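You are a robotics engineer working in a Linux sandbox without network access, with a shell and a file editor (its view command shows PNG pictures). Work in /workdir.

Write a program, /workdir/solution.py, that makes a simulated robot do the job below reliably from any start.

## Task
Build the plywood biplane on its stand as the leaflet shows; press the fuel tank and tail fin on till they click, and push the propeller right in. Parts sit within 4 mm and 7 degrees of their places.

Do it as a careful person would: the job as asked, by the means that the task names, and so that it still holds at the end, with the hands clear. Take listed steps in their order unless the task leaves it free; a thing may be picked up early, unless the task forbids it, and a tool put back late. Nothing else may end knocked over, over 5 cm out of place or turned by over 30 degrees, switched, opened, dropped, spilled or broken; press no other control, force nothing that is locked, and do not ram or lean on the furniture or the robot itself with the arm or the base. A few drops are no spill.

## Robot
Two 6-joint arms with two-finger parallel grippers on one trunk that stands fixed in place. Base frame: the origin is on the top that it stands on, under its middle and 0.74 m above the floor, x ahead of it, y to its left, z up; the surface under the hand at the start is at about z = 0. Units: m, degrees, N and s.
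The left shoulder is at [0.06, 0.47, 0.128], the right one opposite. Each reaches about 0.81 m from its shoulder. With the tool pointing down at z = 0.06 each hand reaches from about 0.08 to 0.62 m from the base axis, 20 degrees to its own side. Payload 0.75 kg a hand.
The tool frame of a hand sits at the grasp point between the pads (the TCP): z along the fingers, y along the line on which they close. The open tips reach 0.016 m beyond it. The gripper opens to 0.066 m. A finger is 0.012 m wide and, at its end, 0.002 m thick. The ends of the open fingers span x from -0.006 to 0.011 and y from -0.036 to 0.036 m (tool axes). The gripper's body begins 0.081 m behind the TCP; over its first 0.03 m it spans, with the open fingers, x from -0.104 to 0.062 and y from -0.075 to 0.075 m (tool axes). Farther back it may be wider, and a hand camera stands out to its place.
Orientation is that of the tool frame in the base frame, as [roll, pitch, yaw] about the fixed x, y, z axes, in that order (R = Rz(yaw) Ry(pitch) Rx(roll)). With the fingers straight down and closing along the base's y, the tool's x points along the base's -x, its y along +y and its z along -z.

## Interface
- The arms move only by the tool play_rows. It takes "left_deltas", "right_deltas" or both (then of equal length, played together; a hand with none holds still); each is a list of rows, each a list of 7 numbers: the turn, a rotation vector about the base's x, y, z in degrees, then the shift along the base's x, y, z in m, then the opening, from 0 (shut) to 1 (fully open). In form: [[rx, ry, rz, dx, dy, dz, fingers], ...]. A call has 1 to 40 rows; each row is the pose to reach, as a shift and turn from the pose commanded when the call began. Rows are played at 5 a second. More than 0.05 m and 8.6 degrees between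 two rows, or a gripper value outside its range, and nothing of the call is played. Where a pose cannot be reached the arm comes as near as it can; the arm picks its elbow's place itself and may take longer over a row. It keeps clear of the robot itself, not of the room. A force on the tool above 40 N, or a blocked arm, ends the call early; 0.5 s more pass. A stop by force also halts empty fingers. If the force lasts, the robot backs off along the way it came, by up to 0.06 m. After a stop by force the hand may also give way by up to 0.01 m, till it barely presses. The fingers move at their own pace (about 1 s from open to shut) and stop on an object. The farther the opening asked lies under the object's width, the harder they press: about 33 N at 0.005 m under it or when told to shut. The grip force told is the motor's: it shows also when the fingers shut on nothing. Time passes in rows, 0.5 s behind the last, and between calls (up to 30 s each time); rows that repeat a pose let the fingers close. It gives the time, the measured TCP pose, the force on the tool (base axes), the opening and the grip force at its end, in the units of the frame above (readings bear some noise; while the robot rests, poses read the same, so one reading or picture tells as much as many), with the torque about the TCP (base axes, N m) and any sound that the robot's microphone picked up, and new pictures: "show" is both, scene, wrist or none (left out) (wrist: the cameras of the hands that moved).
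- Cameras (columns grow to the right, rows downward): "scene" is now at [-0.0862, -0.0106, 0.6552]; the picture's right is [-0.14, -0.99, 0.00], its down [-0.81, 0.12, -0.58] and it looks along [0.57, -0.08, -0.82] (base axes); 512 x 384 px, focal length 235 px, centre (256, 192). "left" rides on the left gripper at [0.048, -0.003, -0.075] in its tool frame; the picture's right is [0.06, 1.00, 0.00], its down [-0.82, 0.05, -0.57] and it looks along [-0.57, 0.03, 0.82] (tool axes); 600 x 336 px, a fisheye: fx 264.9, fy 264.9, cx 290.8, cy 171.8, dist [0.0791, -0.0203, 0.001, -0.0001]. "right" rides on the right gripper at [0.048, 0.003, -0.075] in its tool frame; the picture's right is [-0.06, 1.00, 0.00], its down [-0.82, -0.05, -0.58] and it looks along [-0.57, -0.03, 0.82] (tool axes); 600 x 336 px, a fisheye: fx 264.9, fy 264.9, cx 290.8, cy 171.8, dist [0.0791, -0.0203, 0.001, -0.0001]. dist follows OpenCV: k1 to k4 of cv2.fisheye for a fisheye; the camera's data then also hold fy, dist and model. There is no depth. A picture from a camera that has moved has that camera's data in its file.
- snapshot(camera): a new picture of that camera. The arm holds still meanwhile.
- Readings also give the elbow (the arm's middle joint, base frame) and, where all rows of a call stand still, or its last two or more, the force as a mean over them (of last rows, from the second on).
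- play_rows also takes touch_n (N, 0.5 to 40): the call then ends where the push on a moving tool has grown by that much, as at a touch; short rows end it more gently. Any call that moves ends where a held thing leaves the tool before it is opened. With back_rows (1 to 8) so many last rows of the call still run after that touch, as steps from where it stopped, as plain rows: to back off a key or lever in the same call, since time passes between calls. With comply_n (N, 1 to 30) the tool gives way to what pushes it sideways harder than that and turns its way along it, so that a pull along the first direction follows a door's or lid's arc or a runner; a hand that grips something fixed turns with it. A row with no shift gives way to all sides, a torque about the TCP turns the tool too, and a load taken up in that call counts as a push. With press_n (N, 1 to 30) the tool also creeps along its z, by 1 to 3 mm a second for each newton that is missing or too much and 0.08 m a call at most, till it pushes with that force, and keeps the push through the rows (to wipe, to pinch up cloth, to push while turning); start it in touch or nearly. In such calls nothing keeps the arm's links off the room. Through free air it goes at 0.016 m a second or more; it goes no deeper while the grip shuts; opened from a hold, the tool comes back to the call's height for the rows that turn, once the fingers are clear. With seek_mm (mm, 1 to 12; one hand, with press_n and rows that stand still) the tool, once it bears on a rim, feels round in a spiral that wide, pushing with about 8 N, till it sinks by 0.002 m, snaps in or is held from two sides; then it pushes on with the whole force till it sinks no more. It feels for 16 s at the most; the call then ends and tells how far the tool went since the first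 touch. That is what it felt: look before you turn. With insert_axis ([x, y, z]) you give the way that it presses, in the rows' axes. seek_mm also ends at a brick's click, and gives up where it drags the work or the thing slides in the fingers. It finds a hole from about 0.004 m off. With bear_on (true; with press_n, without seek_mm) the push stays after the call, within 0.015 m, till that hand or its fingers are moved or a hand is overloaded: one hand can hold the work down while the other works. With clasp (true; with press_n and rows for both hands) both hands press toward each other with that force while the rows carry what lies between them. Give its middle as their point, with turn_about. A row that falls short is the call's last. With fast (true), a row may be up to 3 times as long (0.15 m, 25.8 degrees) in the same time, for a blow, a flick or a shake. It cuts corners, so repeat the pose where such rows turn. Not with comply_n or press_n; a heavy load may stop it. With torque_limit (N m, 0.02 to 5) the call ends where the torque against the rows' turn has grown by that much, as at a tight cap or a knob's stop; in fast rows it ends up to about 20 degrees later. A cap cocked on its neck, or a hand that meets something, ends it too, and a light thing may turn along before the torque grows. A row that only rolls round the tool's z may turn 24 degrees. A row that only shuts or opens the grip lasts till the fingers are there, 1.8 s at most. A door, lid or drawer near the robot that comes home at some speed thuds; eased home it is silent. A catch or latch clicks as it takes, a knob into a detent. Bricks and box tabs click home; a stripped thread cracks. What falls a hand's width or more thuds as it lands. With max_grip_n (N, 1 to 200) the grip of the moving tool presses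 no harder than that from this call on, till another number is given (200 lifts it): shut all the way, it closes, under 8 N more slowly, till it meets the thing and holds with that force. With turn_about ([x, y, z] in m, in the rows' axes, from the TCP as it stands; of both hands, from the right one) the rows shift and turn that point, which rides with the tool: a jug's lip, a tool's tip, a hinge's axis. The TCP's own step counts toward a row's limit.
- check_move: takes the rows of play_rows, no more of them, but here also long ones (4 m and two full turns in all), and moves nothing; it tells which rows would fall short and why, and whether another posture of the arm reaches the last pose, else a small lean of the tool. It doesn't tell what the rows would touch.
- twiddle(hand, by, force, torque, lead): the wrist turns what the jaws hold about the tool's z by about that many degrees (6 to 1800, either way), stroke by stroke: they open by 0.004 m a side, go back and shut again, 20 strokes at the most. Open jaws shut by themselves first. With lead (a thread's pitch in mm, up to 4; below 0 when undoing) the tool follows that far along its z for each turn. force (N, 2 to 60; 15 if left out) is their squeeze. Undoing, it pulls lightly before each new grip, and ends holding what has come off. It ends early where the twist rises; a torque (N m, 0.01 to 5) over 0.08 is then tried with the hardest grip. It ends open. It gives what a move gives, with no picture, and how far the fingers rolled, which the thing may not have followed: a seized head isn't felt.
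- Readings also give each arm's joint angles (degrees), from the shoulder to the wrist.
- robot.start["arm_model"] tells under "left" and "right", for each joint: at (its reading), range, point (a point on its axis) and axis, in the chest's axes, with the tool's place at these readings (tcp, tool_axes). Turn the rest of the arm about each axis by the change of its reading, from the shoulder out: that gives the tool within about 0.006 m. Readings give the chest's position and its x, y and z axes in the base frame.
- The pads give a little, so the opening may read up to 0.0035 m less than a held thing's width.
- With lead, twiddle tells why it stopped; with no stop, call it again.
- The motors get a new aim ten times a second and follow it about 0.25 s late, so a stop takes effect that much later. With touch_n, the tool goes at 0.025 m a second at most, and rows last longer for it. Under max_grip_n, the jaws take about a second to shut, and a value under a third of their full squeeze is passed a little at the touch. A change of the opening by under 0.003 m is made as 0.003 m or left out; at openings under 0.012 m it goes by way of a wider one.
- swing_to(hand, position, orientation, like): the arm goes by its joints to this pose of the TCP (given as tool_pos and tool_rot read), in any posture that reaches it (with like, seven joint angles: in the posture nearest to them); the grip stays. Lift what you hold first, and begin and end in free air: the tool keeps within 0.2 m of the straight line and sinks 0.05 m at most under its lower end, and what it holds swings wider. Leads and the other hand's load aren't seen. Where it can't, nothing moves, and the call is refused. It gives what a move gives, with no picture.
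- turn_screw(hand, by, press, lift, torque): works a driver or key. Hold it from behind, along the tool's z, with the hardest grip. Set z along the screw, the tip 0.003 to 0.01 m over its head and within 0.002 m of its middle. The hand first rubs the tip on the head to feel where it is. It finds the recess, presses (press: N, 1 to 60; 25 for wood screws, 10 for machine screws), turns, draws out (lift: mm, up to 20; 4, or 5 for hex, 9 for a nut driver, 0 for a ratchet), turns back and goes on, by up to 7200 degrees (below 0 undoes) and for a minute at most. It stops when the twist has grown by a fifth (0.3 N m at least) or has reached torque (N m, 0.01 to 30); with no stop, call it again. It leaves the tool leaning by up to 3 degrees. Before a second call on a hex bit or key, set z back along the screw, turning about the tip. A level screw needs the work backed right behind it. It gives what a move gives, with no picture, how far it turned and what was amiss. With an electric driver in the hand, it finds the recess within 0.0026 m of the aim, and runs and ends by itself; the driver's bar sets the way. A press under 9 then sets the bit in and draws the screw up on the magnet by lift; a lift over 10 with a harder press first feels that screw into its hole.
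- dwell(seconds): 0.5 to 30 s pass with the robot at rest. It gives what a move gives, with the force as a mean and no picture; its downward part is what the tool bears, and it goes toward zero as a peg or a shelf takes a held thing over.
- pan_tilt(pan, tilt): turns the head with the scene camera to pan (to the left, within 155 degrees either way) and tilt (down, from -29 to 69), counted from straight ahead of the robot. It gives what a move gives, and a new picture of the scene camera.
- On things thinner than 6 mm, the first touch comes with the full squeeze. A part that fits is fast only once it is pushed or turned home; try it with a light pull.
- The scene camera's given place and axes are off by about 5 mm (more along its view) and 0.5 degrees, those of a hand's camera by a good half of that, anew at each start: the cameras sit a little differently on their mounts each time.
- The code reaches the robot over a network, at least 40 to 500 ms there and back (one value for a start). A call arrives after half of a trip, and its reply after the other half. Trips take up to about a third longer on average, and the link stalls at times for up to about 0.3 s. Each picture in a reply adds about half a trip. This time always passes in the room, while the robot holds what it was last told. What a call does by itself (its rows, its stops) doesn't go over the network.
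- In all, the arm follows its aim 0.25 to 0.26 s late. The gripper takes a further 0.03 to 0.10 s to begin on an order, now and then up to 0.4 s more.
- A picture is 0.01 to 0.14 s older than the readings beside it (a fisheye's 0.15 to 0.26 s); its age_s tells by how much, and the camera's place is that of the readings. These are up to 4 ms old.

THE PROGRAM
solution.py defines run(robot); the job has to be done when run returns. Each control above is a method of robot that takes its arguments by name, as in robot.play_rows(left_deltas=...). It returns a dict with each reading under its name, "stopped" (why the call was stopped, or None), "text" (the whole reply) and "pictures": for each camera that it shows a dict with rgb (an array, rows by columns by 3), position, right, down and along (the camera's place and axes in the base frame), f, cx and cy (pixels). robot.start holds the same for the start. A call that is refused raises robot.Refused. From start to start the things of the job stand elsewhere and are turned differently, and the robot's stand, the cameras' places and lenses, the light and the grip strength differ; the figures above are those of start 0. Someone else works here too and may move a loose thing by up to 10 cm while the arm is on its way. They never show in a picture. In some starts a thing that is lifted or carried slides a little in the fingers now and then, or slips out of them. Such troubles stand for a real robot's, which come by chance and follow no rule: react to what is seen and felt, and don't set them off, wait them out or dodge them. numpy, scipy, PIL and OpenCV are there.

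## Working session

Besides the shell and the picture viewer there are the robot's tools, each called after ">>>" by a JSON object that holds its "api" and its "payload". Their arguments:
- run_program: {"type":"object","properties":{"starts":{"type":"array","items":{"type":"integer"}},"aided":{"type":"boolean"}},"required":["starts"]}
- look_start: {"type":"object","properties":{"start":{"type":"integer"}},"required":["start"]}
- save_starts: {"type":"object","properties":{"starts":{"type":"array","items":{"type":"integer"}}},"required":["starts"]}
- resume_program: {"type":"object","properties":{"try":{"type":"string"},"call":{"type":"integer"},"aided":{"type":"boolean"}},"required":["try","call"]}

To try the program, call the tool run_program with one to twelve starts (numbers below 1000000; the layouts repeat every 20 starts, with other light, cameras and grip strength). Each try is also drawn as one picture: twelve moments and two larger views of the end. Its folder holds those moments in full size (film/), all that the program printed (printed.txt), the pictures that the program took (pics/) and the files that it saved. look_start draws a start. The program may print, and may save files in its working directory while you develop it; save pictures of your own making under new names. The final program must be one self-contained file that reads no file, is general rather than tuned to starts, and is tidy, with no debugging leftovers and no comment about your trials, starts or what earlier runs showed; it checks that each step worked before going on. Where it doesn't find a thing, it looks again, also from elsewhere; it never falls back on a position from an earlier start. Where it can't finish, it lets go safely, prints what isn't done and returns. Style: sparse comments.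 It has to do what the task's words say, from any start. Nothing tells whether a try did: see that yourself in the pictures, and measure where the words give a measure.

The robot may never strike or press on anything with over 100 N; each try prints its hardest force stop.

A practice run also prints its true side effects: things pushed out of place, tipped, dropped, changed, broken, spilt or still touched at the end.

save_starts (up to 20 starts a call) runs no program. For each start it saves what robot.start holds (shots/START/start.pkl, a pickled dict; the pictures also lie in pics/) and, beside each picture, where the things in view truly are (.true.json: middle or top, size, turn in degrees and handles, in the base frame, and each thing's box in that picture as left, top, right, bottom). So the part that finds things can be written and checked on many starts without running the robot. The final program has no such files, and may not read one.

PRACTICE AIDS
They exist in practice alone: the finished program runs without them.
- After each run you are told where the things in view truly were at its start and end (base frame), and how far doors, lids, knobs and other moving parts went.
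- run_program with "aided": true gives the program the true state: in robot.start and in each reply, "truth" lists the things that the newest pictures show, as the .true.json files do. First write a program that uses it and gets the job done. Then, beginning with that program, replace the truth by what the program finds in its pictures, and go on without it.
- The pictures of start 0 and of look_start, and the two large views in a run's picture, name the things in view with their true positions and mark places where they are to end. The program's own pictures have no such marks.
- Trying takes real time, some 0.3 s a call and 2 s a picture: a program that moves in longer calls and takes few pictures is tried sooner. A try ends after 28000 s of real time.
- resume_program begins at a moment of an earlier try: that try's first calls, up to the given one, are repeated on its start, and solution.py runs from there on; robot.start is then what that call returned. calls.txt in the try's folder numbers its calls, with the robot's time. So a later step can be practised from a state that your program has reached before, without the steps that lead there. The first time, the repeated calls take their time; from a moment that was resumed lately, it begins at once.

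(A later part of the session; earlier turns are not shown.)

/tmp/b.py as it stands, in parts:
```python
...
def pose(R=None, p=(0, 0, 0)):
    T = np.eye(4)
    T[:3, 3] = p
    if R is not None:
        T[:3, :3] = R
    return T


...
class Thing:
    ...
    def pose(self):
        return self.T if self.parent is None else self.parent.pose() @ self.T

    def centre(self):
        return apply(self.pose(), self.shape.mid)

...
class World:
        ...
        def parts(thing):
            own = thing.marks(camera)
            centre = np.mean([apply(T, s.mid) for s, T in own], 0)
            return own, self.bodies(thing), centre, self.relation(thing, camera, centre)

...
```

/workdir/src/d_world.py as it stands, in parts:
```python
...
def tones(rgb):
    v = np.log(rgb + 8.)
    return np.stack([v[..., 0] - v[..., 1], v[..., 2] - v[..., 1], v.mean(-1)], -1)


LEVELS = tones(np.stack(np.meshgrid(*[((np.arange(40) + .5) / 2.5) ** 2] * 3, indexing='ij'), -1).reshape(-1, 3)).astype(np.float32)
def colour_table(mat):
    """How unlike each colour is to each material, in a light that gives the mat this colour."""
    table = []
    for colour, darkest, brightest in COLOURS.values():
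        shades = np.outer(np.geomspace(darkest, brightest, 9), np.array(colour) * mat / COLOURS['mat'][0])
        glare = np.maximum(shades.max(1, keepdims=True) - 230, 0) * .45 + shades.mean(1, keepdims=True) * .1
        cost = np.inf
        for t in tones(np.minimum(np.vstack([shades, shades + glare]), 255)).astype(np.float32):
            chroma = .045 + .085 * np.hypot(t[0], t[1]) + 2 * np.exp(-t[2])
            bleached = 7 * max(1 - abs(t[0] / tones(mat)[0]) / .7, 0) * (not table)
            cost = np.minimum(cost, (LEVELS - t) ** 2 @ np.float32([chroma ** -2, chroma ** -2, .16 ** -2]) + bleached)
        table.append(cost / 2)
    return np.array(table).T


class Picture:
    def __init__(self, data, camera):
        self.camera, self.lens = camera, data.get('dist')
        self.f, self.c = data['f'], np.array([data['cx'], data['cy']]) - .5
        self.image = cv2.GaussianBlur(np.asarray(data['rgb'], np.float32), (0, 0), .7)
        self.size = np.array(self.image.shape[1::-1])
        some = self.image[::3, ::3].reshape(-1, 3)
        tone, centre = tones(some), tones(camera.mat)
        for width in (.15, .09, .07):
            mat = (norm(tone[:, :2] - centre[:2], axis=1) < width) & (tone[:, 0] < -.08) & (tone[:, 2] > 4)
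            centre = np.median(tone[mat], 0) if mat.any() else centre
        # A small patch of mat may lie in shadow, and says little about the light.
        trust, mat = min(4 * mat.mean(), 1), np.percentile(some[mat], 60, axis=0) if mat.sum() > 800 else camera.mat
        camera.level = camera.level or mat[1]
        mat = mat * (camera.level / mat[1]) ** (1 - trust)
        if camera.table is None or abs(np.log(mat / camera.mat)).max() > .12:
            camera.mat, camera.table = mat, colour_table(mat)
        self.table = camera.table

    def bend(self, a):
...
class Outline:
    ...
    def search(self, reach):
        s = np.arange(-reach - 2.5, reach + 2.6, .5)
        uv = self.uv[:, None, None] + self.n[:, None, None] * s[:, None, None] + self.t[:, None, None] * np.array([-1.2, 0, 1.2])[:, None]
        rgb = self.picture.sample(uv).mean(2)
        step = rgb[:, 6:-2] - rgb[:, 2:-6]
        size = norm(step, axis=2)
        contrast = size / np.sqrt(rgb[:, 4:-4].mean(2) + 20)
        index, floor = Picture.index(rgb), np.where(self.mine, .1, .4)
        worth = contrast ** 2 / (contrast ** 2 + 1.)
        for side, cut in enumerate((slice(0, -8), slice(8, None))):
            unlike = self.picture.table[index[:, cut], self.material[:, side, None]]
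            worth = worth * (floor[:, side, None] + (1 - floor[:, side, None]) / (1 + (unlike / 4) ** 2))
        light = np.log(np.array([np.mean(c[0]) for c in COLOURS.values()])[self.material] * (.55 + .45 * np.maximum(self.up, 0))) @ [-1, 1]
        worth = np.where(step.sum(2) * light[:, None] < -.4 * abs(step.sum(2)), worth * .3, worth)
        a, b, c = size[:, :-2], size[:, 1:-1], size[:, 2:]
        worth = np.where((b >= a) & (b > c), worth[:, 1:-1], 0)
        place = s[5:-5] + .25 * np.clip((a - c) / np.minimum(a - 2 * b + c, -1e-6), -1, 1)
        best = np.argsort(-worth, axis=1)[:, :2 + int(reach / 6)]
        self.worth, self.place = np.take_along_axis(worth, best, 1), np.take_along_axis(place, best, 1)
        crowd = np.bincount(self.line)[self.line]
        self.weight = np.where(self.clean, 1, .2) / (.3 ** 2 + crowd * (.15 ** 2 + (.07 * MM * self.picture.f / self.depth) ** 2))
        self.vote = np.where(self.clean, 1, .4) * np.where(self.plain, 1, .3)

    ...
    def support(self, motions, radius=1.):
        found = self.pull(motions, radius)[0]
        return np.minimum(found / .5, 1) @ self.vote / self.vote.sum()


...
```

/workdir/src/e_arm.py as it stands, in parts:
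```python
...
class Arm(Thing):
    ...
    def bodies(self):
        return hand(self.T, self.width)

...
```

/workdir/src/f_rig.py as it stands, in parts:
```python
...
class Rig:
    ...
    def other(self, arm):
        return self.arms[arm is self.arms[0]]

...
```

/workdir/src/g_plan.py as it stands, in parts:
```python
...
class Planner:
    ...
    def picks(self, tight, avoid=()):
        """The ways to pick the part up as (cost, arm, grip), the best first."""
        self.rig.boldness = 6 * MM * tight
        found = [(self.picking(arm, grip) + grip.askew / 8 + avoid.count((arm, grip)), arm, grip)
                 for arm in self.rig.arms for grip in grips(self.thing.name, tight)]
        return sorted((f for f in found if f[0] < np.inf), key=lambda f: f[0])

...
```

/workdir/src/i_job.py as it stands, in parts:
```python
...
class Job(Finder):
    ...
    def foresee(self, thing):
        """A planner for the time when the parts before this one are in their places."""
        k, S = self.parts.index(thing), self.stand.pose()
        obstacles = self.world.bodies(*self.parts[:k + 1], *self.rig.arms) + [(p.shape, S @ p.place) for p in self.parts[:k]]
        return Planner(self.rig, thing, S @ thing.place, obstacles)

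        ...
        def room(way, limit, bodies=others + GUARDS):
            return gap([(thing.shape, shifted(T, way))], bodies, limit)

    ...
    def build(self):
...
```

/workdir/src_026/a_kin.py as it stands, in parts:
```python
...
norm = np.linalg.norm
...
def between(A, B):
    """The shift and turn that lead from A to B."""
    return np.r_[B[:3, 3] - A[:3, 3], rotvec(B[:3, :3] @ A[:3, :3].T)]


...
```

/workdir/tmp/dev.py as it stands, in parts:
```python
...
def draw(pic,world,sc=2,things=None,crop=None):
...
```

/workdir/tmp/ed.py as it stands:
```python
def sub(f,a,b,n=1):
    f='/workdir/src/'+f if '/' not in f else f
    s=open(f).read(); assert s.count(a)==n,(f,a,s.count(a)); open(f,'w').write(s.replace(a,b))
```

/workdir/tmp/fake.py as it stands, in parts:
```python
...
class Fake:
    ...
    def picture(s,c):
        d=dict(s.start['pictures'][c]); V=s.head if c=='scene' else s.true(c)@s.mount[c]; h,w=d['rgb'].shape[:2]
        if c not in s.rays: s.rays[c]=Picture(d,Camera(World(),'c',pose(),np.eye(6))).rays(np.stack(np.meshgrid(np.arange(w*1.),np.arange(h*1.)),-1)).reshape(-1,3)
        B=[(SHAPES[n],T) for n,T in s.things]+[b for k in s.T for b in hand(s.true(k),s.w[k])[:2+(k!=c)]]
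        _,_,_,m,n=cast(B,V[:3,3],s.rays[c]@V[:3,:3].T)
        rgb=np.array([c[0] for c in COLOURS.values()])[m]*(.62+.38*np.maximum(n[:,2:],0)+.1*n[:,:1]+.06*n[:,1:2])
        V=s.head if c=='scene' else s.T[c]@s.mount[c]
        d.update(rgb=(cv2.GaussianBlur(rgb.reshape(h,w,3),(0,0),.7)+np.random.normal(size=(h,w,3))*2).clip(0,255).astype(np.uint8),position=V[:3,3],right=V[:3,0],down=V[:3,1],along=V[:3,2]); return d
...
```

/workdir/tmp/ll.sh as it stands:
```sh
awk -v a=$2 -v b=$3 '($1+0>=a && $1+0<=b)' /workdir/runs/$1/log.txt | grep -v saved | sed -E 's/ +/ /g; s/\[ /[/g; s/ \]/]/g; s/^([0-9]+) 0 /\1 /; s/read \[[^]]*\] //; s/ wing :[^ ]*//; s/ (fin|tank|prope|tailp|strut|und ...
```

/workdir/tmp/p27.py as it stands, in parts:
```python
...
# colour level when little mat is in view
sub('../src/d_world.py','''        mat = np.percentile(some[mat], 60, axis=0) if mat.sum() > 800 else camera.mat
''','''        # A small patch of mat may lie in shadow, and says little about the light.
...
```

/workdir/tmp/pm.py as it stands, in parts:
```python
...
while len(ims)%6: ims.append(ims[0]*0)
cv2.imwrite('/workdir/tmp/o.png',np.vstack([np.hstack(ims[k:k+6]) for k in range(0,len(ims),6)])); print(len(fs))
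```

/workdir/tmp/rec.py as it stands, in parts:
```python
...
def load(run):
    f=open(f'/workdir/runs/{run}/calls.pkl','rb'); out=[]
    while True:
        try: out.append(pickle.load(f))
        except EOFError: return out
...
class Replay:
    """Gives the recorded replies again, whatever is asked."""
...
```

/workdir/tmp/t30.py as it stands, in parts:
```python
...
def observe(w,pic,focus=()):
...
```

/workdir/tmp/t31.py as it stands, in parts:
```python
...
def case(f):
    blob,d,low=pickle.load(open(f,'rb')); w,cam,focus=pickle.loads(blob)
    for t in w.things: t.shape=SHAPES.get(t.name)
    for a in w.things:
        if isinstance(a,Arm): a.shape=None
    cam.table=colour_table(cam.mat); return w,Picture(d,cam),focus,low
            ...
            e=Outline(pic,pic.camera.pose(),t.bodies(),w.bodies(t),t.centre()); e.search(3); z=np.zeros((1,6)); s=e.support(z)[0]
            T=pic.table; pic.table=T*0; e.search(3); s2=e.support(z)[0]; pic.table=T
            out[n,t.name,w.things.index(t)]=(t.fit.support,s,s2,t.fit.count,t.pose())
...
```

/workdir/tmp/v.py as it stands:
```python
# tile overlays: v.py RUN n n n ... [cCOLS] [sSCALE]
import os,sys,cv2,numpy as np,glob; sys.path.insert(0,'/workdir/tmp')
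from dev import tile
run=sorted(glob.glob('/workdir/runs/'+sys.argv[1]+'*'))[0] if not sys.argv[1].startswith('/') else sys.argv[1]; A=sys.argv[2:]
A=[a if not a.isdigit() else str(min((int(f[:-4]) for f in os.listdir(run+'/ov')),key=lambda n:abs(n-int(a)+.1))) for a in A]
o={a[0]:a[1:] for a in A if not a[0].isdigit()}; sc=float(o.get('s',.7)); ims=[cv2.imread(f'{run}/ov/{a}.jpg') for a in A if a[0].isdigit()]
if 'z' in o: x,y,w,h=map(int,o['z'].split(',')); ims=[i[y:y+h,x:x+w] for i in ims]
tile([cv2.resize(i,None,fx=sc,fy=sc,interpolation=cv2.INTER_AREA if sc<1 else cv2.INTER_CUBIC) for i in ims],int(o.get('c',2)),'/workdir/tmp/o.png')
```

```bash
cd /workdir; export OMP_NUM_THREADS=1; rm -rf src_033; cp -r src src_033; cd tmp; python3 - <<'E'
from ed import sub
sub('d_world.py','''    """How unlike each colour is to each material, in a light that gives the mat this colour."""
    table = []
    for colour, darkest, brightest in COLOURS.values():
        shades = np.outer(np.geomspace(darkest, brightest, 9), np.array(colour) * mat / COLOURS['mat'][0])
        glare = np.maximum(shades.max(1, keepdims=True) - 230, 0) * .45 + shades.mean(1, keepdims=True) * .1
        cost = np.inf
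        for t in tones(np.minimum(np.vstack([shades, shades + glare]), 255)).astype(np.float32):
            chroma = .045 + .085 * np.hypot(t[0], t[1]) + 2 * np.exp(-t[2])
            bleached = 7 * max(1 - abs(t[0] / tones(mat)[0]) / .7, 0) * (not table)
            cost = np.minimum(cost, (LEVELS - t) ** 2 @ np.float32([chroma ** -2, chroma ** -2, .16 ** -2]) + bleached)
        table.append(cost / 2)
    return np.array(table).T
''','''    """How unlike each colour is to each material, in a light that gives the mat this colour.

    A second table also allows for warm shade and strong glare.
    """
    def unlike(shades):
        cost = np.inf
        for t in tones(np.minimum(shades, 255)).astype(np.float32):
            chroma = .045 + .085 * np.hypot(t[0], t[1]) + 2 * np.exp(-t[2])
            bleached = 7 * max(1 - abs(t[0] / tones(mat)[0]) / .7, 0) * (not strict)
            cost = np.minimum(cost, (LEVELS - t) ** 2 @ np.float32([chroma ** -2, chroma ** -2, .16 ** -2]) + bleached)
        return cost / 2

    strict, odd = [], []
    for colour, darkest, brightest in COLOURS.values():
        shades = np.outer(np.geomspace(darkest, brightest, 9), np.array(colour) * mat / COLOURS['mat'][0])
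        sheen = np.maximum(shades.max(1, keepdims=True) - 230, 0) * .45 + shades.mean(1, keepdims=True) * .1
        odd.append(unlike(np.vstack([shades[:-1] * [.7, .6, .42], shades[-2] + np.outer((60, 95, 130), (.9, 1, 1.2))])) + 1.5)
        strict.append(unlike(np.vstack([shades, shades + sheen])))
    return np.transpose(strict), np.minimum(strict, odd).T
''',1)
sub('d_world.py',"        self.table = camera.table\n","        self.table, self.lenient = camera.table\n",1)
sub('d_world.py',"unlike = self.picture.table[","unlike = self.picture.lenient[",1)
sub('/workdir/tmp/t31.py',"T=pic.table; pic.table=T*0; e.search(3); s2=e.support(z)[0]; pic.table=T","T=pic.lenient; pic.lenient=T*0; e.search(3); s2=e.support(z)[0]; pic.lenient=T",1)
E
cd ..; time python3 tmp/t31.py new; cat > tmp/t32.py <<'E'
import sys,pickle,numpy as np; sys.path[:0]=['/workdir/src']
from a_kin import *
a,_=pickle.load(open('/workdir/tmp/base.pkl','rb')); b,cols=pickle.load(open('/workdir/tmp/new.pkl','rb'))
K=[k for k in a if k in b]; print(len(a),len(b),'mean',np.mean([a[k][0] for k in K]),np.mean([b[k][0] for k in K]))
print('low:',' ; '.join('%s %s %.2f>%.2f'%(k[0],k[1][:6],a[k][0],b[k][0]) for k in sorted(K,key=lambda k:b[k][0]) if b[k][0]<.6))
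print('moved:',' ; '.join('%s %s %.2f>%.2f %.1fmm %.1fdeg'%(k[0],k[1][:6],a[k][0],b[k][0],norm(d[:3])*1e3,norm(d[3:])*57) for k in K for d in [between(a[k][4],b[k][4])] if norm(d[:3])>.001 or norm(d[3:])>.025))
E
python3 tmp/t32.py
```

```text
397 401 mean 0.7676644443259115 0.836306138007725
low: 105_330 tank 0.01>0.01 ; 83_17 underc 0.01>0.01 ; 102_17 underc 0.02>0.04 ; 86_17 underc 0.04>0.06 ; 83_17 fusela 0.02>0.06 ; 99_17 underc 0.06>0.07 ; 80_17 fusela 0.03>0.08 ; 80_17 underc 0.07>0.09 ; 104_17 fusela 0.04>0.10 ; 81_20 fusela 0.07>0.12 ; 99_17 fusela 0.07>0.14 ; 102_154 stand 0.18>0.24 ; 81_210 strut 0.23>0.27 ; 80_49 fin 0.28>0.29 ; 107_20 upper  0.44>0.46 ; 81_226 strut 0.46>0.50 ; 104_259 stand 0.49>0.50 ; 102_161 stand 0.49>0.52 ; 99_484 propel 0.53>0.54 ; 99_548 propel 0.55>0.56 ; 80_20 upper  0.56>0.58 ; 107_227 upper  0.56>0.58 ; 83_384 fusela 0.40>0.59 ; 107_31 upper  0.56>0.59
moved: 102_156 strut 0.51>0.74 0.8mm 3.2deg ; 104_374 fin 0.66>0.80 1.9mm 0.4deg ; 109_345 tailpl 0.69>0.77 10.1mm 3.1deg ; 83_17 strut 0.94>0.93 2.0mm 0.7deg ; 94_384 fusela 0.78>0.89 1.2mm 0.3deg ; 94_427 fusela 0.80>0.88 1.3mm 1.5deg
real	0m41.296s
user	0m40.742s
sys	0m0.198s
```

```bash
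cd /workdir; export OMP_NUM_THREADS=1; cat > tmp/t33.py <<'E'
import sys; sys.path[:0]=['/workdir/tmp']
from t31 import *
ims=[]
for n in sys.argv[1:]:
    w,pic,focus,low=case(glob.glob('/workdir/tmp/cases/*_start%s.pkl'%n)[0]); w.observe(pic,focus)
    im=draw(pic,w,1.5,things=[t for t in w.things if t in focus]); im=cv2.resize(im,(750,420),interpolation=cv2.INTER_AREA); cv2.putText(im,n,(200,20),0,.6,(0,255,255),2); ims.append(im)
while len(ims)%2: ims.append(ims[0]*0)
cv2.imwrite('/workdir/tmp/o.png',np.vstack([np.hstack(ims[k:k+2]) for k in range(0,len(ims),2)]))
E
python3 tmp/t33.py 109_345 81_210 81_226 102_154 80_49 107_20; W=190 bash tmp/ll.sh 034_start81 196 240
```

```text
199 431 took strut w 35.1 [-0.9 -0. 0.2 0. -0. -0.2]
201 look *stand:0.97/51 fusel:0.97/124 lower:0.71/18 fusel:0.69/50 *strut:0.97/251
201 plan strut 4.8 [('right', 36, [-2.0, 0.0, 52.0], [-0.5, -0.0, -0.9])]
203 look *lower:0.78/47 *strut:0.91/252 upper:0.70/55
203 stage [-2.6 2.6 14. 1. 0. 0. 0.] seen [-4.6 4.3 25.] rot [-1.4 -2.6 -0.2] S [323.9 65.8]
205 look *lower:0.88/72 *strut:0.90/251 upper:0.61/63
205 stage [-2.6 2.6 14. 1. 0. 0. 0.] seen [-3.2 3.1 7.1] rot [-1.3 -2.4 0.1] S [323.9 65.8]
207 look *lower:0.82/63 fusel:0.89/22 *strut:0.90/253 upper:0.62/57
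207 stage [-2.6 2.6 4. 1. 0. 0. 0.] seen [-2.5 3.3 -0.4] rot [-1.3 -2.3 -0.] S [324. 65.7]
210 look *stand:0.00/0 *lower:0.04/24 fusel:0.53/72 *strut:0.23/125 upper:0.35/14
210 TROUBLE the strut is not where it should be
210 > recover strut
212 457 > look_over
214 464 look stand:0.95/33 fusel:0.96/56 lower:0.96/28 fusel:0.73/34 upper:0.87/39
214 464 identify leaflet False [0. 0. 132.] [0. 0. 1.]
215 look stand:0.96/75 fusel:0.91/113 *strut:0.91/250
215 plan strut 5.0 [('right', 36, [-2.0, 0.0, 52.0], [-0.5, -0.0, -0.9])]
217 look *lower:0.97/22 *strut:0.92/252 upper:0.68/49
217 stage [-2.6 2.6 14. 1. 0. 0. 0.] seen [-4.1 7.5 37.9] rot [-0.9 -1.7 -0.9] S [323.8 65.8]
219 look *lower:0.78/71 *strut:0.92/252 upper:0.61/66
219 stage [-2.6 2.6 14. 1. 0. 0. 0.] seen [-4. 2. 14.8] rot [-1.6 -2. -0.2] S [323.8 65.7]
221 look *stand:0.00/0 *lower:0.96/61 fusel:0.94/22 *strut:0.90/253 upper:0.67/61
221 stage [-2.6 2.6 4. 1. 0. 0. 0.] seen [-1.3 1.3 -0.6] rot [-1.5 -2.4 0.2] S [323.8 65.7]
223 look *lower:0.87/70 *strut:0.91/253 upper:0.63/60
223 stage [-2.6 2.6 4. 1. 0. 0. 0.] seen [-2.7 3.2 2.3] rot [-1.1 -2. 0.1] S [323.7 65.7]
226 look *stand:0.00/0 *lower:0.06/22 fusel:0.52/64 *strut:0.46/157 upper:0.21/32
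226 TROUBLE the lower wing is not where it should be
226 > recover strut
228 491 > look_over
230 497 look stand:0.94/33 fusel:0.97/56 lower:0.97/28 fusel:0.70/37 upper:0.89/37
230 497 identify leaflet False [0. 0. 132.] [0. 0. 1.]
231 look stand:0.95/76 fusel:0.92/111 *strut:0.92/249
231 plan strut 5.3 [('right', 36, [-2.0, 0.0, 52.0], [-0.5, -0.0, -0.9])]
233 look *lower:0.80/40 *strut:0.91/249 upper:0.66/50
233 stage [-2.6 2.6 14. 1. 0. 0. 0.] seen [-2.7 5.3 35.4] rot [-1.2 -2.3 -0.8] S [323.8 65.4]
235 look *lower:0.83/72 *strut:0.92/250 upper:0.63/63
235 stage [-2.6 2.6 14. 1. 0. 0. 0.] seen [-2.2 2.6 10.8] rot [-1.6 -2.2 -0.] S [323.7 65.5]
237 look *lower:0.87/70 *strut:0.89/250 upper:0.65/62
237 stage [-2.6 2.6 4. 1. 0. 0. 0.] seen [-1.7 4.8 3.1] rot [-1.3 -2.2 0.] S [323.7 65.5]
239 look *lower:0.91/67 *strut:0.90/248 upper:0.69/65
239 stage [-2.6 2.6 4. 1. 0. 0. 0.] seen [-1.9 1.6 1.8] rot [-1.2 -2.3 0.] S [323.7 65.5]
```

View /workdir/tmp/o.png

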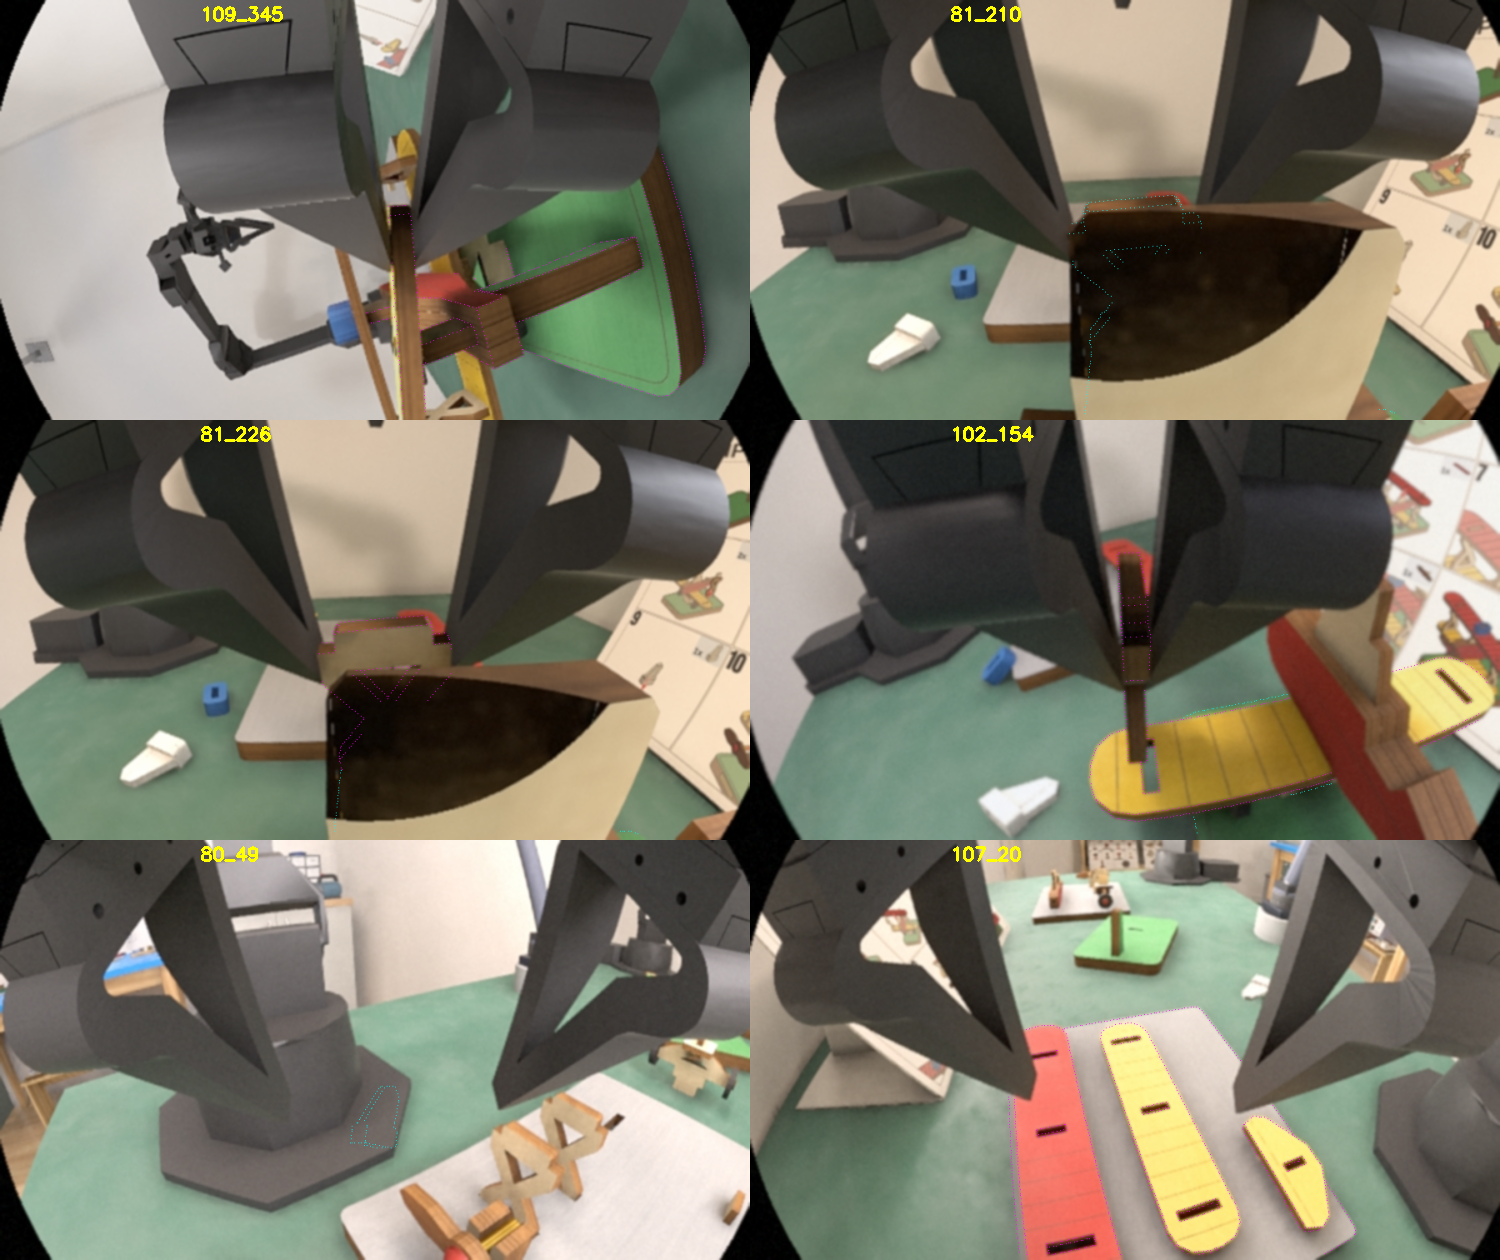

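```bash
cd /workdir; W=150 bash tmp/ll.sh 034_start99 152 200 | grep -v ' look '; W=150 bash tmp/ll.sh 034_start102 150 243 | grep -v ' look '
```

```text
160 367 took strut w 5.4 [0. -0.3 0.1 0. 0.3 0.2]
162 plan strut 0.3 [('right', 6, [-0.0, -1.0, 32.0], [-0.0, 0.3, -1.0])]
164 stage [2.6 2.6 14. 1. 0. 0. 0.] seen [3.3 1.4 29.3] rot [-0.9 2.6 -0.] S [273.9 -47.8]
166 stage [2.6 2.6 14. 1. 0. 0. 0.] seen [4.1 1. 12.] rot [-1.3 2.1 -0.] S [273.9 -47.8]
168 stage [2.6 2.6 4. 1. 0. 0. 0.] seen [1.7 3.6 1.9] rot [-1.1 2.6 -0.2] S [273.9 -47.7]
171 stage [-0.6 -0.6 -2.5 1. -0.2 -0.2 -2.] seen [1.6 1. -4.3] rot [-2.5 1.1 1.4] S [271.9 -50.5]
173 stage [0.8 0.5 -4.8 0. -0.1 -0.1 -2.] seen [-0.3 2.4 -0.4] rot [5.2 -4. -0.2] S [272.3 -49.7]
175 stage [0 0 10 0 0 0 0] seen [-4.6 2.1 12.6] rot [1.1 0.3 0.7] S [273.8 -47.6]
175 > withdraw strut 
177 stage [2.6 -2.6 14. 1. 0. 0. 0.] seen [3. -1.6 8.3] rot [1.5 2.5 -0.] S [273.8 -47.5]
179 stage [2.6 -2.6 4. 1. 0. 0. 0.] seen [1.7 -3.1 3.2] rot [1.1 2.3 -0.2] S [273.8 -47.5]
182 stage [-0.6 0.6 -2.5 1. -0.2 0.2 -2.] seen [0.4 -0.3 -4.7] rot [2.3 0.8 -0.8] S [273.9 -48.]
184 stage [0.2 -0.1 -5.2 0. -0.1 0.1 -2.] seen [-0. 0.3 -4.6] rot [-0. -1.4 -0.7] S [273.2 -47.6]
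186 stage [0. 0. -6. 0. -0. -0. -2.5] seen [0.3 0.2 -5.7] rot [1.1 -5.2 -0.1] S [273.4 -47.3]
193 misfit strut [0.6 1.5 1.1 0.5]
193 DONE strut [-11.6 4.1 -0.6 -0.6 0.2 2.8] clicks 0
193 audit strut [-11.6 4.1 -0.6 -0.6 0.2 2.8]
195 plan strut 0.3 [('right', 36, [0.0, 0.0, 52.0], [0.0, 0.0, -1.0])]
150 plan strut 0.2 [('right', 6, [-0.0, -3.0, 33.0], [0.0, 0.3, -1.0])]
152 stage [2.6 -2.6 14. 1. 0. 0. 0.] seen [2.4 -4. 36.5] rot [1. 1.9 0.1] S [300.4 48.]
154 stage [2.6 -2.6 14. 1. 0. 0. 0.] seen [2.7 -4.3 17.2] rot [0.8 2. 0.1] S [300.4 47.9]
156 stage [2.6 -2.6 4. 1. 0. 0. 0.] seen [1.7 -2.5 0.8] rot [1.5 2.1 -0.1] S [300.4 47.9]
159 stage [-0.6 0.6 -2.5 1. -0.2 0.2 -2.] seen [0.6 -1.1 -4.6] rot [2.5 -2.2 -0.2] S [299. 46.8]
161 stage [0.3 -0.6 -5.1 0. -0.1 0.1 -2.] seen [0.3 0.2 -4.2] rot [1.2 -1.3 -0.4] S [299.4 46.6]
163 stage [0. 0. -6. 0. -0. -0. -2.5] seen [0.4 0.4 -4.6] rot [2.1 -6.5 0.3] S [299.5 46.6]
167 DONE strut [-0.4 1.2 0. -0. 0.1 0.9] clicks 0
167 audit strut [-0.4 1.2 0. -0. 0.1 0.9]
170 plan strut 1.5 [('right', 6, [0.0, 0.0, 54.0], [0.0, 0.5, -0.9])]
178 357 took strut w 5.0 [0. 0.3 0.4 -0.2 0. 0.2]
180 plan strut 1.0 [('right', 6, [-0.0, -2.0, 55.0], [-0.0, 0.5, -0.8])]
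182 stage [-2.6 2.6 14. 1. 0. 0. 0.] seen [1.6 1.2 35.8] rot [-6.5 -1.8 0.1] S [300.3 48.1]
184 stage [-2.6 2.6 14. 1. 0. 0. 0.] seen [-1.8 2. 14.3] rot [-1.3 -2. -0.5] S [300.3 48.]
186 stage [-2.6 2.6 4. 1. 0. 0. 0.] seen [-1.6 3.9 -0.2] rot [-0.9 -2. 0.] S [300.3 48.]
189 stage [0.6 -0.6 -2.5 1. 0.2 -0.2 -2.] seen [-0.6 1.9 -6.] rot [-0.2 -1.4 -0.8] S [300.6 48.]
191 stage [-0.3 0.9 -6.5 0. 0.1 -0.1 -2.] seen [-1. 2.2 -5.4] rot [3.8 9.3 0.4] S [300.4 46.3]
198 misfit strut [3.6 4. 12.6 0.2]
198 TROUBLE the strut is not home
198 > recover strut
201 misfit strut [3.5 3.9 12.8 0.1]
201 plan strut 0.3 [('left', 6, [0.0, 0.0, 32.0], [0.0, 0.0, -1.0])]
210 418 took strut w 5.6 [-0.1 -0.5 0.3 -0. -0.2 -0.]
212 plan strut 0.2 [('left', 6, [-0.0, -1.0, 32.0], [-0.0, -0.0, -1.0])]
214 stage [-2.6 2.6 14. 1. 0. 0. 0.] seen [-1.8 0.9 10.5] rot [-1.9 -2.1 0.] S [300.5 47.9]
216 stage [-2.6 2.6 4. 1. 0. 0. 0.] seen [-2.3 2.1 3.3] rot [-1.4 -2. -0.2] S [300.6 47.9]
219 stage [0.6 -0.6 -2.5 1. 0.2 -0.2 -2.] seen [1.1 -0.4 -0.6] rot [-4.3 2.5 -1.3] S [301.7 49.1]
221 stage [0.6 -1. -2.5 1. 0.2 -0.2 -2.] seen [1.2 -1.1 -0.3] rot [-5.5 0.3 -0.8] S [299.8 49.5]
223 stage [0.6 -1. -2.5 1. 0.2 -0.2 -2.] seen [1.1 -1. -0.6] rot [-5.3 0.2 -0.6] S [300.3 48.4]
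225 stage [0.6 -1. -2.5 1. 0.2 -0.2 -2.] seen [0.7 -0.7 -1.9] rot [-3.3 -0.7 -0.6] S [299.9 48.1]
227 stage [0 0 10 0 0 0 0] seen [2.5 1.2 8.8] rot [1.4 -1.6 -0.] S [300.1 48.1]
227 > withdraw strut 
229 stage [-2.6 -2.6 14. 1. 0. 0. 0.] seen [-3. -2.5 9.9] rot [1.3 -2.8 -0.3] S [299.9 48.4]
231 stage [-2.6 -2.6 4. 1. 0. 0. 0.] seen [-1.1 -1. 0.3] rot [1.2 -2.4 -0.3] S [300.1 48.6]
233 stage [-2.6 -2.6 4. 1. 0. 0. 0.] seen [-2.7 -3.7 4.3] rot [1.1 -2.3 -0.] S [300.1 48.6]
236 stage [0.6 0.6 -2.5 1. 0.2 0.2 -2.] seen [-0.5 -0.2 -4.3] rot [1.7 0.6 -0.] S [300. 47.9]
238 stage [-0.3 -0.1 -4.8 0. 0.1 0.1 -2.] seen [0.5 -1. -4.] rot [-3.7 4.1 -0.1] S [299.6 47.2]
240 stage [0. 0. -6. 0. -0. -0. -2.5] seen [0.8 -1.3 -4.1] rot [-4.4 5.2 -0.1] S [300.1 47.6]
```

```bash
cd /workdir; W=200 bash tmp/ll.sh 034_start99 355 405 | grep -v ' look ' | awk '{k=$0; if(c[k]++<1) print}'; echo; W=200 bash tmp/ll.sh 034_start102 243 268| grep -v ' look '| awk '{k=$0; if(c[k]++<1) print}' | head -20; python3 tmp/v.py 034_start99 363 373 375 387
```

```text
358 DONE tailplane [0.2 0.3 0.8 -0.1 0.8 0.8] clicks 1
361 plan fin 6.3 [('right', 28, [0.0, -1.0, 8.0], [-1.0, 0.0, 0.3]), ('left', 6, [0.0, 2.0, 22.0], [0.0, 0.0, -1.0])]
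370 812 took fin w 27.0 [-0.8 -0. 0.2 -0. 0. 0.2]
372 plan fin 5.0 [('right', 28, [-1.0, -1.0, 9.0], [-1.0, 0.0, 0.3]), ('left', 6, [0.0, 2.0, 22.0], [0.0, 0.0, -1.0])]
375 822 TROUBLE no free way for the left arm
375 822 > recover fin
376 824 > look_over
379 plan fin 5.0 [('right', 28, [-1.0, -1.0, 9.0], [-1.0, 0.0, 0.3]), ('left', 6, [0.0, 2.0, 22.0], [0.0, 0.0, -1.0])]
381 TROUBLE no free way for the left arm
381 > recover fin
382 845 > look_over
385 plan fin 5.0 [('right', 28, [2.0, -1.0, 6.0], [-1.0, 0.0, 0.3]), ('left', 6, [0.0, 2.0, 22.0], [0.0, 0.0, -1.0])]
387 TROUBLE no free way for the left arm
387 > recover fin
388 865 > look_over
391 > put_down right
391 plan fin 5.1 [('right', 28, [0.0, -1.0, 8.0], [-1.0, 0.0, 0.3]), ('left', 6, [0.0, 2.0, 22.0], [0.0, 0.0, -1.0])]
391 plan fin 5.7 [('left', 28, [0.0, -1.0, 8.0], [-0.7, 0.0, -0.7])]
391 plan fin 5.2 [('right', 28, [0.0, -1.0, 8.0], [-1.0, 0.0, 0.3]), ('left', 6, [0.0, 2.0, 22.0], [0.0, 0.0, -1.0])]
391 plan fin 5.3 [('right', 28, [0.0, -1.0, 8.0], [-1.0, 0.0, 0.3]), ('left', 6, [0.0, 2.0, 22.0], [0.0, 0.0, -1.0])]
391 plan fin 5.1 [('right', 28, [0.0, -1.0, 8.0], [-1.0, 0.0, -0.0]), ('left', 6, [0.0, 2.0, 22.0], [0.0, 0.0, -1.0])]
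391 plan fin 5.0 [('right', 28, [0.0, -1.0, 8.0], [-1.0, 0.0, 0.3]), ('left', 6, [0.0, 2.0, 22.0], [0.0, 0.0, -1.0])]
398 plan fin 6.1 [('right', 28, [0.0, -1.0, 8.0], [-1.0, 0.0, 0.3]), ('left', 6, [0.0, 2.0, 22.0], [0.0, 0.0, -1.0])]

244 DONE strut [0.7 -1.7 -1. 0.8 -0.2 0.9] clicks 0
244 audit strut [0.4 1. 0.3 0.3 -0.5 1.]
244 audit strut [0.7 -1.7 -1. 0.8 -0.2 0.9]
244 > move_aside fin
247 > drag fin
247 TROUBLE no way to pick the fin up
247 > recover fin
248 492 > move_aside fin
250 > drag fin
250 TROUBLE no way to pick the fin up
250 > recover fin
251 498 > move_aside fin
262 523 took fin w 27.0 [-3. 0. 0.3 -0.1 0. -0.]
264 > put_down left
264 plan fin 6.7 [('left', 28, [0.0, -1.0, 8.0], [-0.9, 0.0, -0.5])]
264 plan fin 5.8 [('left', 28, [0.0, -1.0, 8.0], [-0.9, 0.0, -0.5])]
264 plan fin 5.1 [('left', 28, [0.0, -1.0, 8.0], [-0.9, 0.0, -0.5])]
264 plan fin 4.6 [('left', 28, [0.0, -1.0, 8.0], [-0.7, 0.0, -0.7])]
264 plan fin 4.4 [('left', 28, [0.0, -1.0, 8.0], [-0.7, 0.0, -0.7])]
264 plan fin 4.7 [('left', 28, [0.0, -1.0, 8.0], [-1.0, 0.0, 0.3]), ('right', 6, [0.0, 2.0, 22.0], [0.0, 0.0, -1.0])]
```

View /workdir/tmp/o.png

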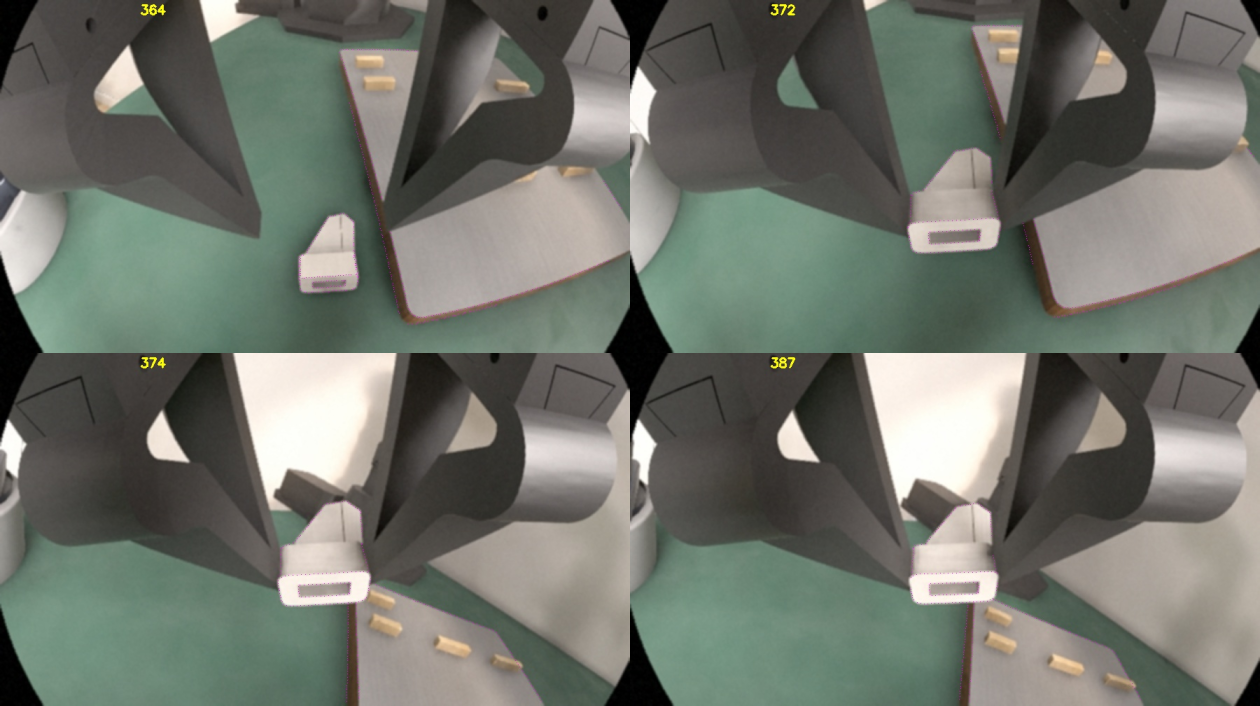

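```bash
cd /workdir; export OMP_NUM_THREADS=1; cat > tmp/t34.py <<'E'
# replays a run (with the sources in argv[3]) till route() fails; keeps the state
import sys,os; sys.path[:0]=[sys.argv[3],'/workdir/tmp']
from i_job import *
from rec import *
import pickle,i_job
run,k=sys.argv[1],int(sys.argv[2]); R=Replay(run); R.n,job=pickle.load(open('/workdir/runs/%s/state_%d.pkl'%(run,k),'rb')); job.rig.robot=R
for t in job.world.things: t.shape=SHAPES.get(t.name)
route=Rig.route
def f(rig,arm,goal):
    try: return route(rig,arm,goal)
    except Trouble:
        rig.robot=None; pickle.dump((job,arm,goal),open('/workdir/tmp/route.pkl','wb')); print('call',R.n); raise End
Rig.route=f
try: job.build()
except End as e: print(e)
E
python3 tmp/t34.py 034_start99 8 /workdir/src_033; cat > tmp/t35.py <<'E'
import sys,pickle; sys.path[:0]=['/workdir/src','/workdir/tmp']
from i_job import *
np.set_printoptions(suppress=True,linewidth=200)
job,arm,goal=pickle.load(open('/workdir/tmp/route.pkl','rb')); rig=job.rig; o=rig.other(arm)
for t in job.world.things: t.shape=SHAPES.get(t.name)
ob=job.world.bodies(arm); print((arm.q/DEG).round(),(goal/DEG).round(),'other',(o.q/DEG).round(),o.pose()[:3,3].round(3),o.pose()[:3,2].round(2),'goal',fk(arm.side,goal)[:3,2:].T.round(3),'start',arm.pose()[:3,3].round(3),rig.wall)
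for u in np.linspace(0,1,11):
    q=arm.q+(goal-arm.q)*u; print(round(u,1),fk(arm.side,q)[:3,3].round(3),[round(1e3*x,1) for x in (rig.room(arm,q,ob,.05,partner=o.q),rig.room(arm,q,ob,.05),rig.room(arm,q,[],.05))])
E
python3 tmp/t35.py
```

```text
call 375
[-27.  -9.  98.  -4.  88. -29.] [-119.   -6.  153.   88.   69.  -29.] other [ 74.  30.  80.  31.  35. -87.] [0.165 0.13  0.107] [-0.12  0.67 -0.74] goal [[ 0.73  -0.608 -0.313]
 [ 0.112  0.181  0.119]] start [0.339 0.319 0.237] 0.565
0.0 [0.339 0.309 0.24 ] [50.0, 50.0, 50.0]
0.1 [0.319 0.3   0.21 ] [50.0, 50.0, 50.0]
0.2 [0.301 0.293 0.186] [50.0, 50.0, 50.0]
0.3 [0.285 0.287 0.168] [np.float64(45.7), np.float64(45.7), 50.0]
0.4 [0.272 0.278 0.155] [np.float64(30.0), np.float64(30.0), 50.0]
0.5 [0.258 0.266 0.147] [np.float64(3.8), np.float64(3.8), 50.0]
0.6 [0.242 0.249 0.141] [np.float64(-6.3), np.float64(-6.3), 50.0]
0.7 [0.221 0.23  0.137] [np.float64(-15.8), np.float64(-15.8), 50.0]
0.8 [0.192 0.209 0.132] [np.float64(17.0), np.float64(17.0), 50.0]
0.9 [0.156 0.192 0.127] [np.float64(24.8), np.float64(24.8), np.float64(47.3)]
1.0 [0.112 0.181 0.119] [np.float64(24.7), np.float64(24.7), np.float64(35.2)]Traceback (most recent call last):
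  File "/workdir/tmp/t34.py", line 10, in f
    try: return route(rig,arm,goal)
                ~~~~~^^^^^^^^^^^^^^
  File "/workdir/src_033/f_rig.py", line 212, in route
    raise Trouble('no free way for the %s arm' % arm.side)
a_kin.Trouble: no free way for the left arm

During handling of the above exception, another exception occurred:

Traceback (most recent call last):
  File "/workdir/src_033/i_job.py", line 536, in persist
    return action(thing)
  File "/workdir/src_033/i_job.py", line 445, in fit
    self.seat(self.fetch(thing), thing)
              ~~~~~~~~~~^^^^^^^
  File "/workdir/src_033/i_job.py", line 343, in fetch
    self.take(arm, thing, grip)
    ~~~~~~~~~^^^^^^^^^^^^^^^^^^
  File "/workdir/src_033/i_job.py", line 200, in take
    self.reach(arm, thing, grip, thing.pose)
    ~~~~~~~~~~^^^^^^^^^^^^^^^^^^^^^^^^^^^^^^
  File "/workdir/src_033/i_job.py", line 193, in reach
    rig.travel(arm, backed(where() @ grip.T, .05))
    ~~~~~~~~~~^^^^^^^^^^^^^^^^^^^^^^^^^^^^^^^^^^^^
  File "/workdir/src_033/f_rig.py", line 215, in travel
    path = self.route(arm, ik(arm.side, T))
  File "/workdir/tmp/t34.py", line 12, in f
    rig.robot=None; pickle.dump((job,arm,goal),open('/workdir/tmp/route.pkl','wb')); print('call',R.n); raise End
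                                                                                                        ^^^^^^^^^
rec.End

During handling of the above exception, another exception occurred:

Traceback (most recent call last):
  File "/workdir/tmp/t34.py", line 14, in <module>
    try: job.build()
         ~~~~~~~~~^^
  File "/workdir/src_033/i_job.py", line 517, in build
    self.persist(self.fit, thing)
    ~~~~~~~~~~~~^^^^^^^^^^^^^^^^^
  File "/workdir/src_033/i_job.py", line 537, in persist
    except (Trouble, self.rig.robot.Refused, np.linalg.LinAlgError) as trouble:
                     ^^^^^^^^^^^^^^^^^^^^^^
AttributeError: 'NoneType' object has no attribute 'Refused'
```

```bash
cd /workdir; export OMP_NUM_THREADS=1; cat > tmp/t36.py <<'E'
import sys,pickle,glob; sys.path[:0]=['/workdir/src','/workdir/tmp']
from i_job import *
for f in sorted(glob.glob('/workdir/runs/03[14]_*/state_1.pkl')):
    job=pickle.load(open(f,'rb'))[1]
    for t in job.world.things: t.shape=SHAPES.get(t.name)
    out=''
    for t in job.parts[2:]:
        if t.found and t.parent is None and norm(t.centre()-job.stand.centre())<.25:
            P=job.foresee(t); p=P.picks(False); out+=' | %s d%.0f n%d c%.1f'%(t.name,norm(t.centre()-job.stand.centre())*1e3,len(p),p[0][0] if p else -1)
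            P.slack=-5*MM; p=P.picks(False); out+=' (5mm: %d)'%len(p)
    print(f.split('/')[3],out,flush=True)
E
python3 tmp/t36.py
```

```text
031_start41  | fin d222 n16 c0.5 (5mm: 0)
031_start43  | fuselage d217 n94 c0.0 (5mm: 90) | fin d185 n3 c1.2 (5mm: 0)
031_start44  | fuselage d140 n97 c0.0 (5mm: 90) | tank d203 n72 c0.4 (5mm: 0) | fin d186 n5 c1.1 (5mm: 0)
031_start45  | tank d242 n98 c0.4 (5mm: 0) | fin d170 n4 c0.7 (5mm: 0)
031_start46  | fin d198 n0 c-1.0 (5mm: 0)
031_start47  | fin d220 n12 c0.5 (5mm: 0)
031_start52  | fin d180 n12 c0.7 (5mm: 0)
031_start54  | fin d217 n8 c0.7 (5mm: 0)
031_start57  | fin d236 n4 c0.7 (5mm: 0)
031_start58  | fuselage d181 n72 c0.0 (5mm: 67) | tank d192 n4 c1.2 (5mm: 0) | fin d130 n1 c1.7 (5mm: 0)
031_start59  | tank d213 n11 c1.4 (5mm: 0) | fin d185 n4 c1.2 (5mm: 0)
034_start102  | fin d173 n7 c1.5 (5mm: 0)
034_start104  | fuselage d116 n49 c0.0 (5mm: 26) | tank d211 n64 c0.4 (5mm: 0) | fin d221 n7 c0.5 (5mm: 0)
034_start105  | tank d240 n104 c0.4 (5mm: 0) | fin d167 n4 c0.7 (5mm: 0)
034_start107  | fin d219 n12 c0.4 (5mm: 0)
034_start109  | tank d176 n60 c0.3 (5mm: 0) | fin d159 n8 c0.6 (5mm: 0)
034_start112  | fin d179 n12 c0.6 (5mm: 0)
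034_start80  | tank d249 n76 c0.4 (5mm: 0) | fin d199 n17 c0.0 (5mm: 3)
034_start81  | fin d223 n16 c0.7 (5mm: 0)
034_start83  | fuselage d218 n95 c0.0 (5mm: 89) | fin d185 n2 c1.1 (5mm: 0)
034_start86  | fin d197 n0 c-1.0 (5mm: 0)
034_start94  | fin d218 n8 c0.5 (5mm: 0)
034_start99  | tank d213 n19 c1.5 (5mm: 0) | fin d185 n4 c1.2 (5mm: 0)
```

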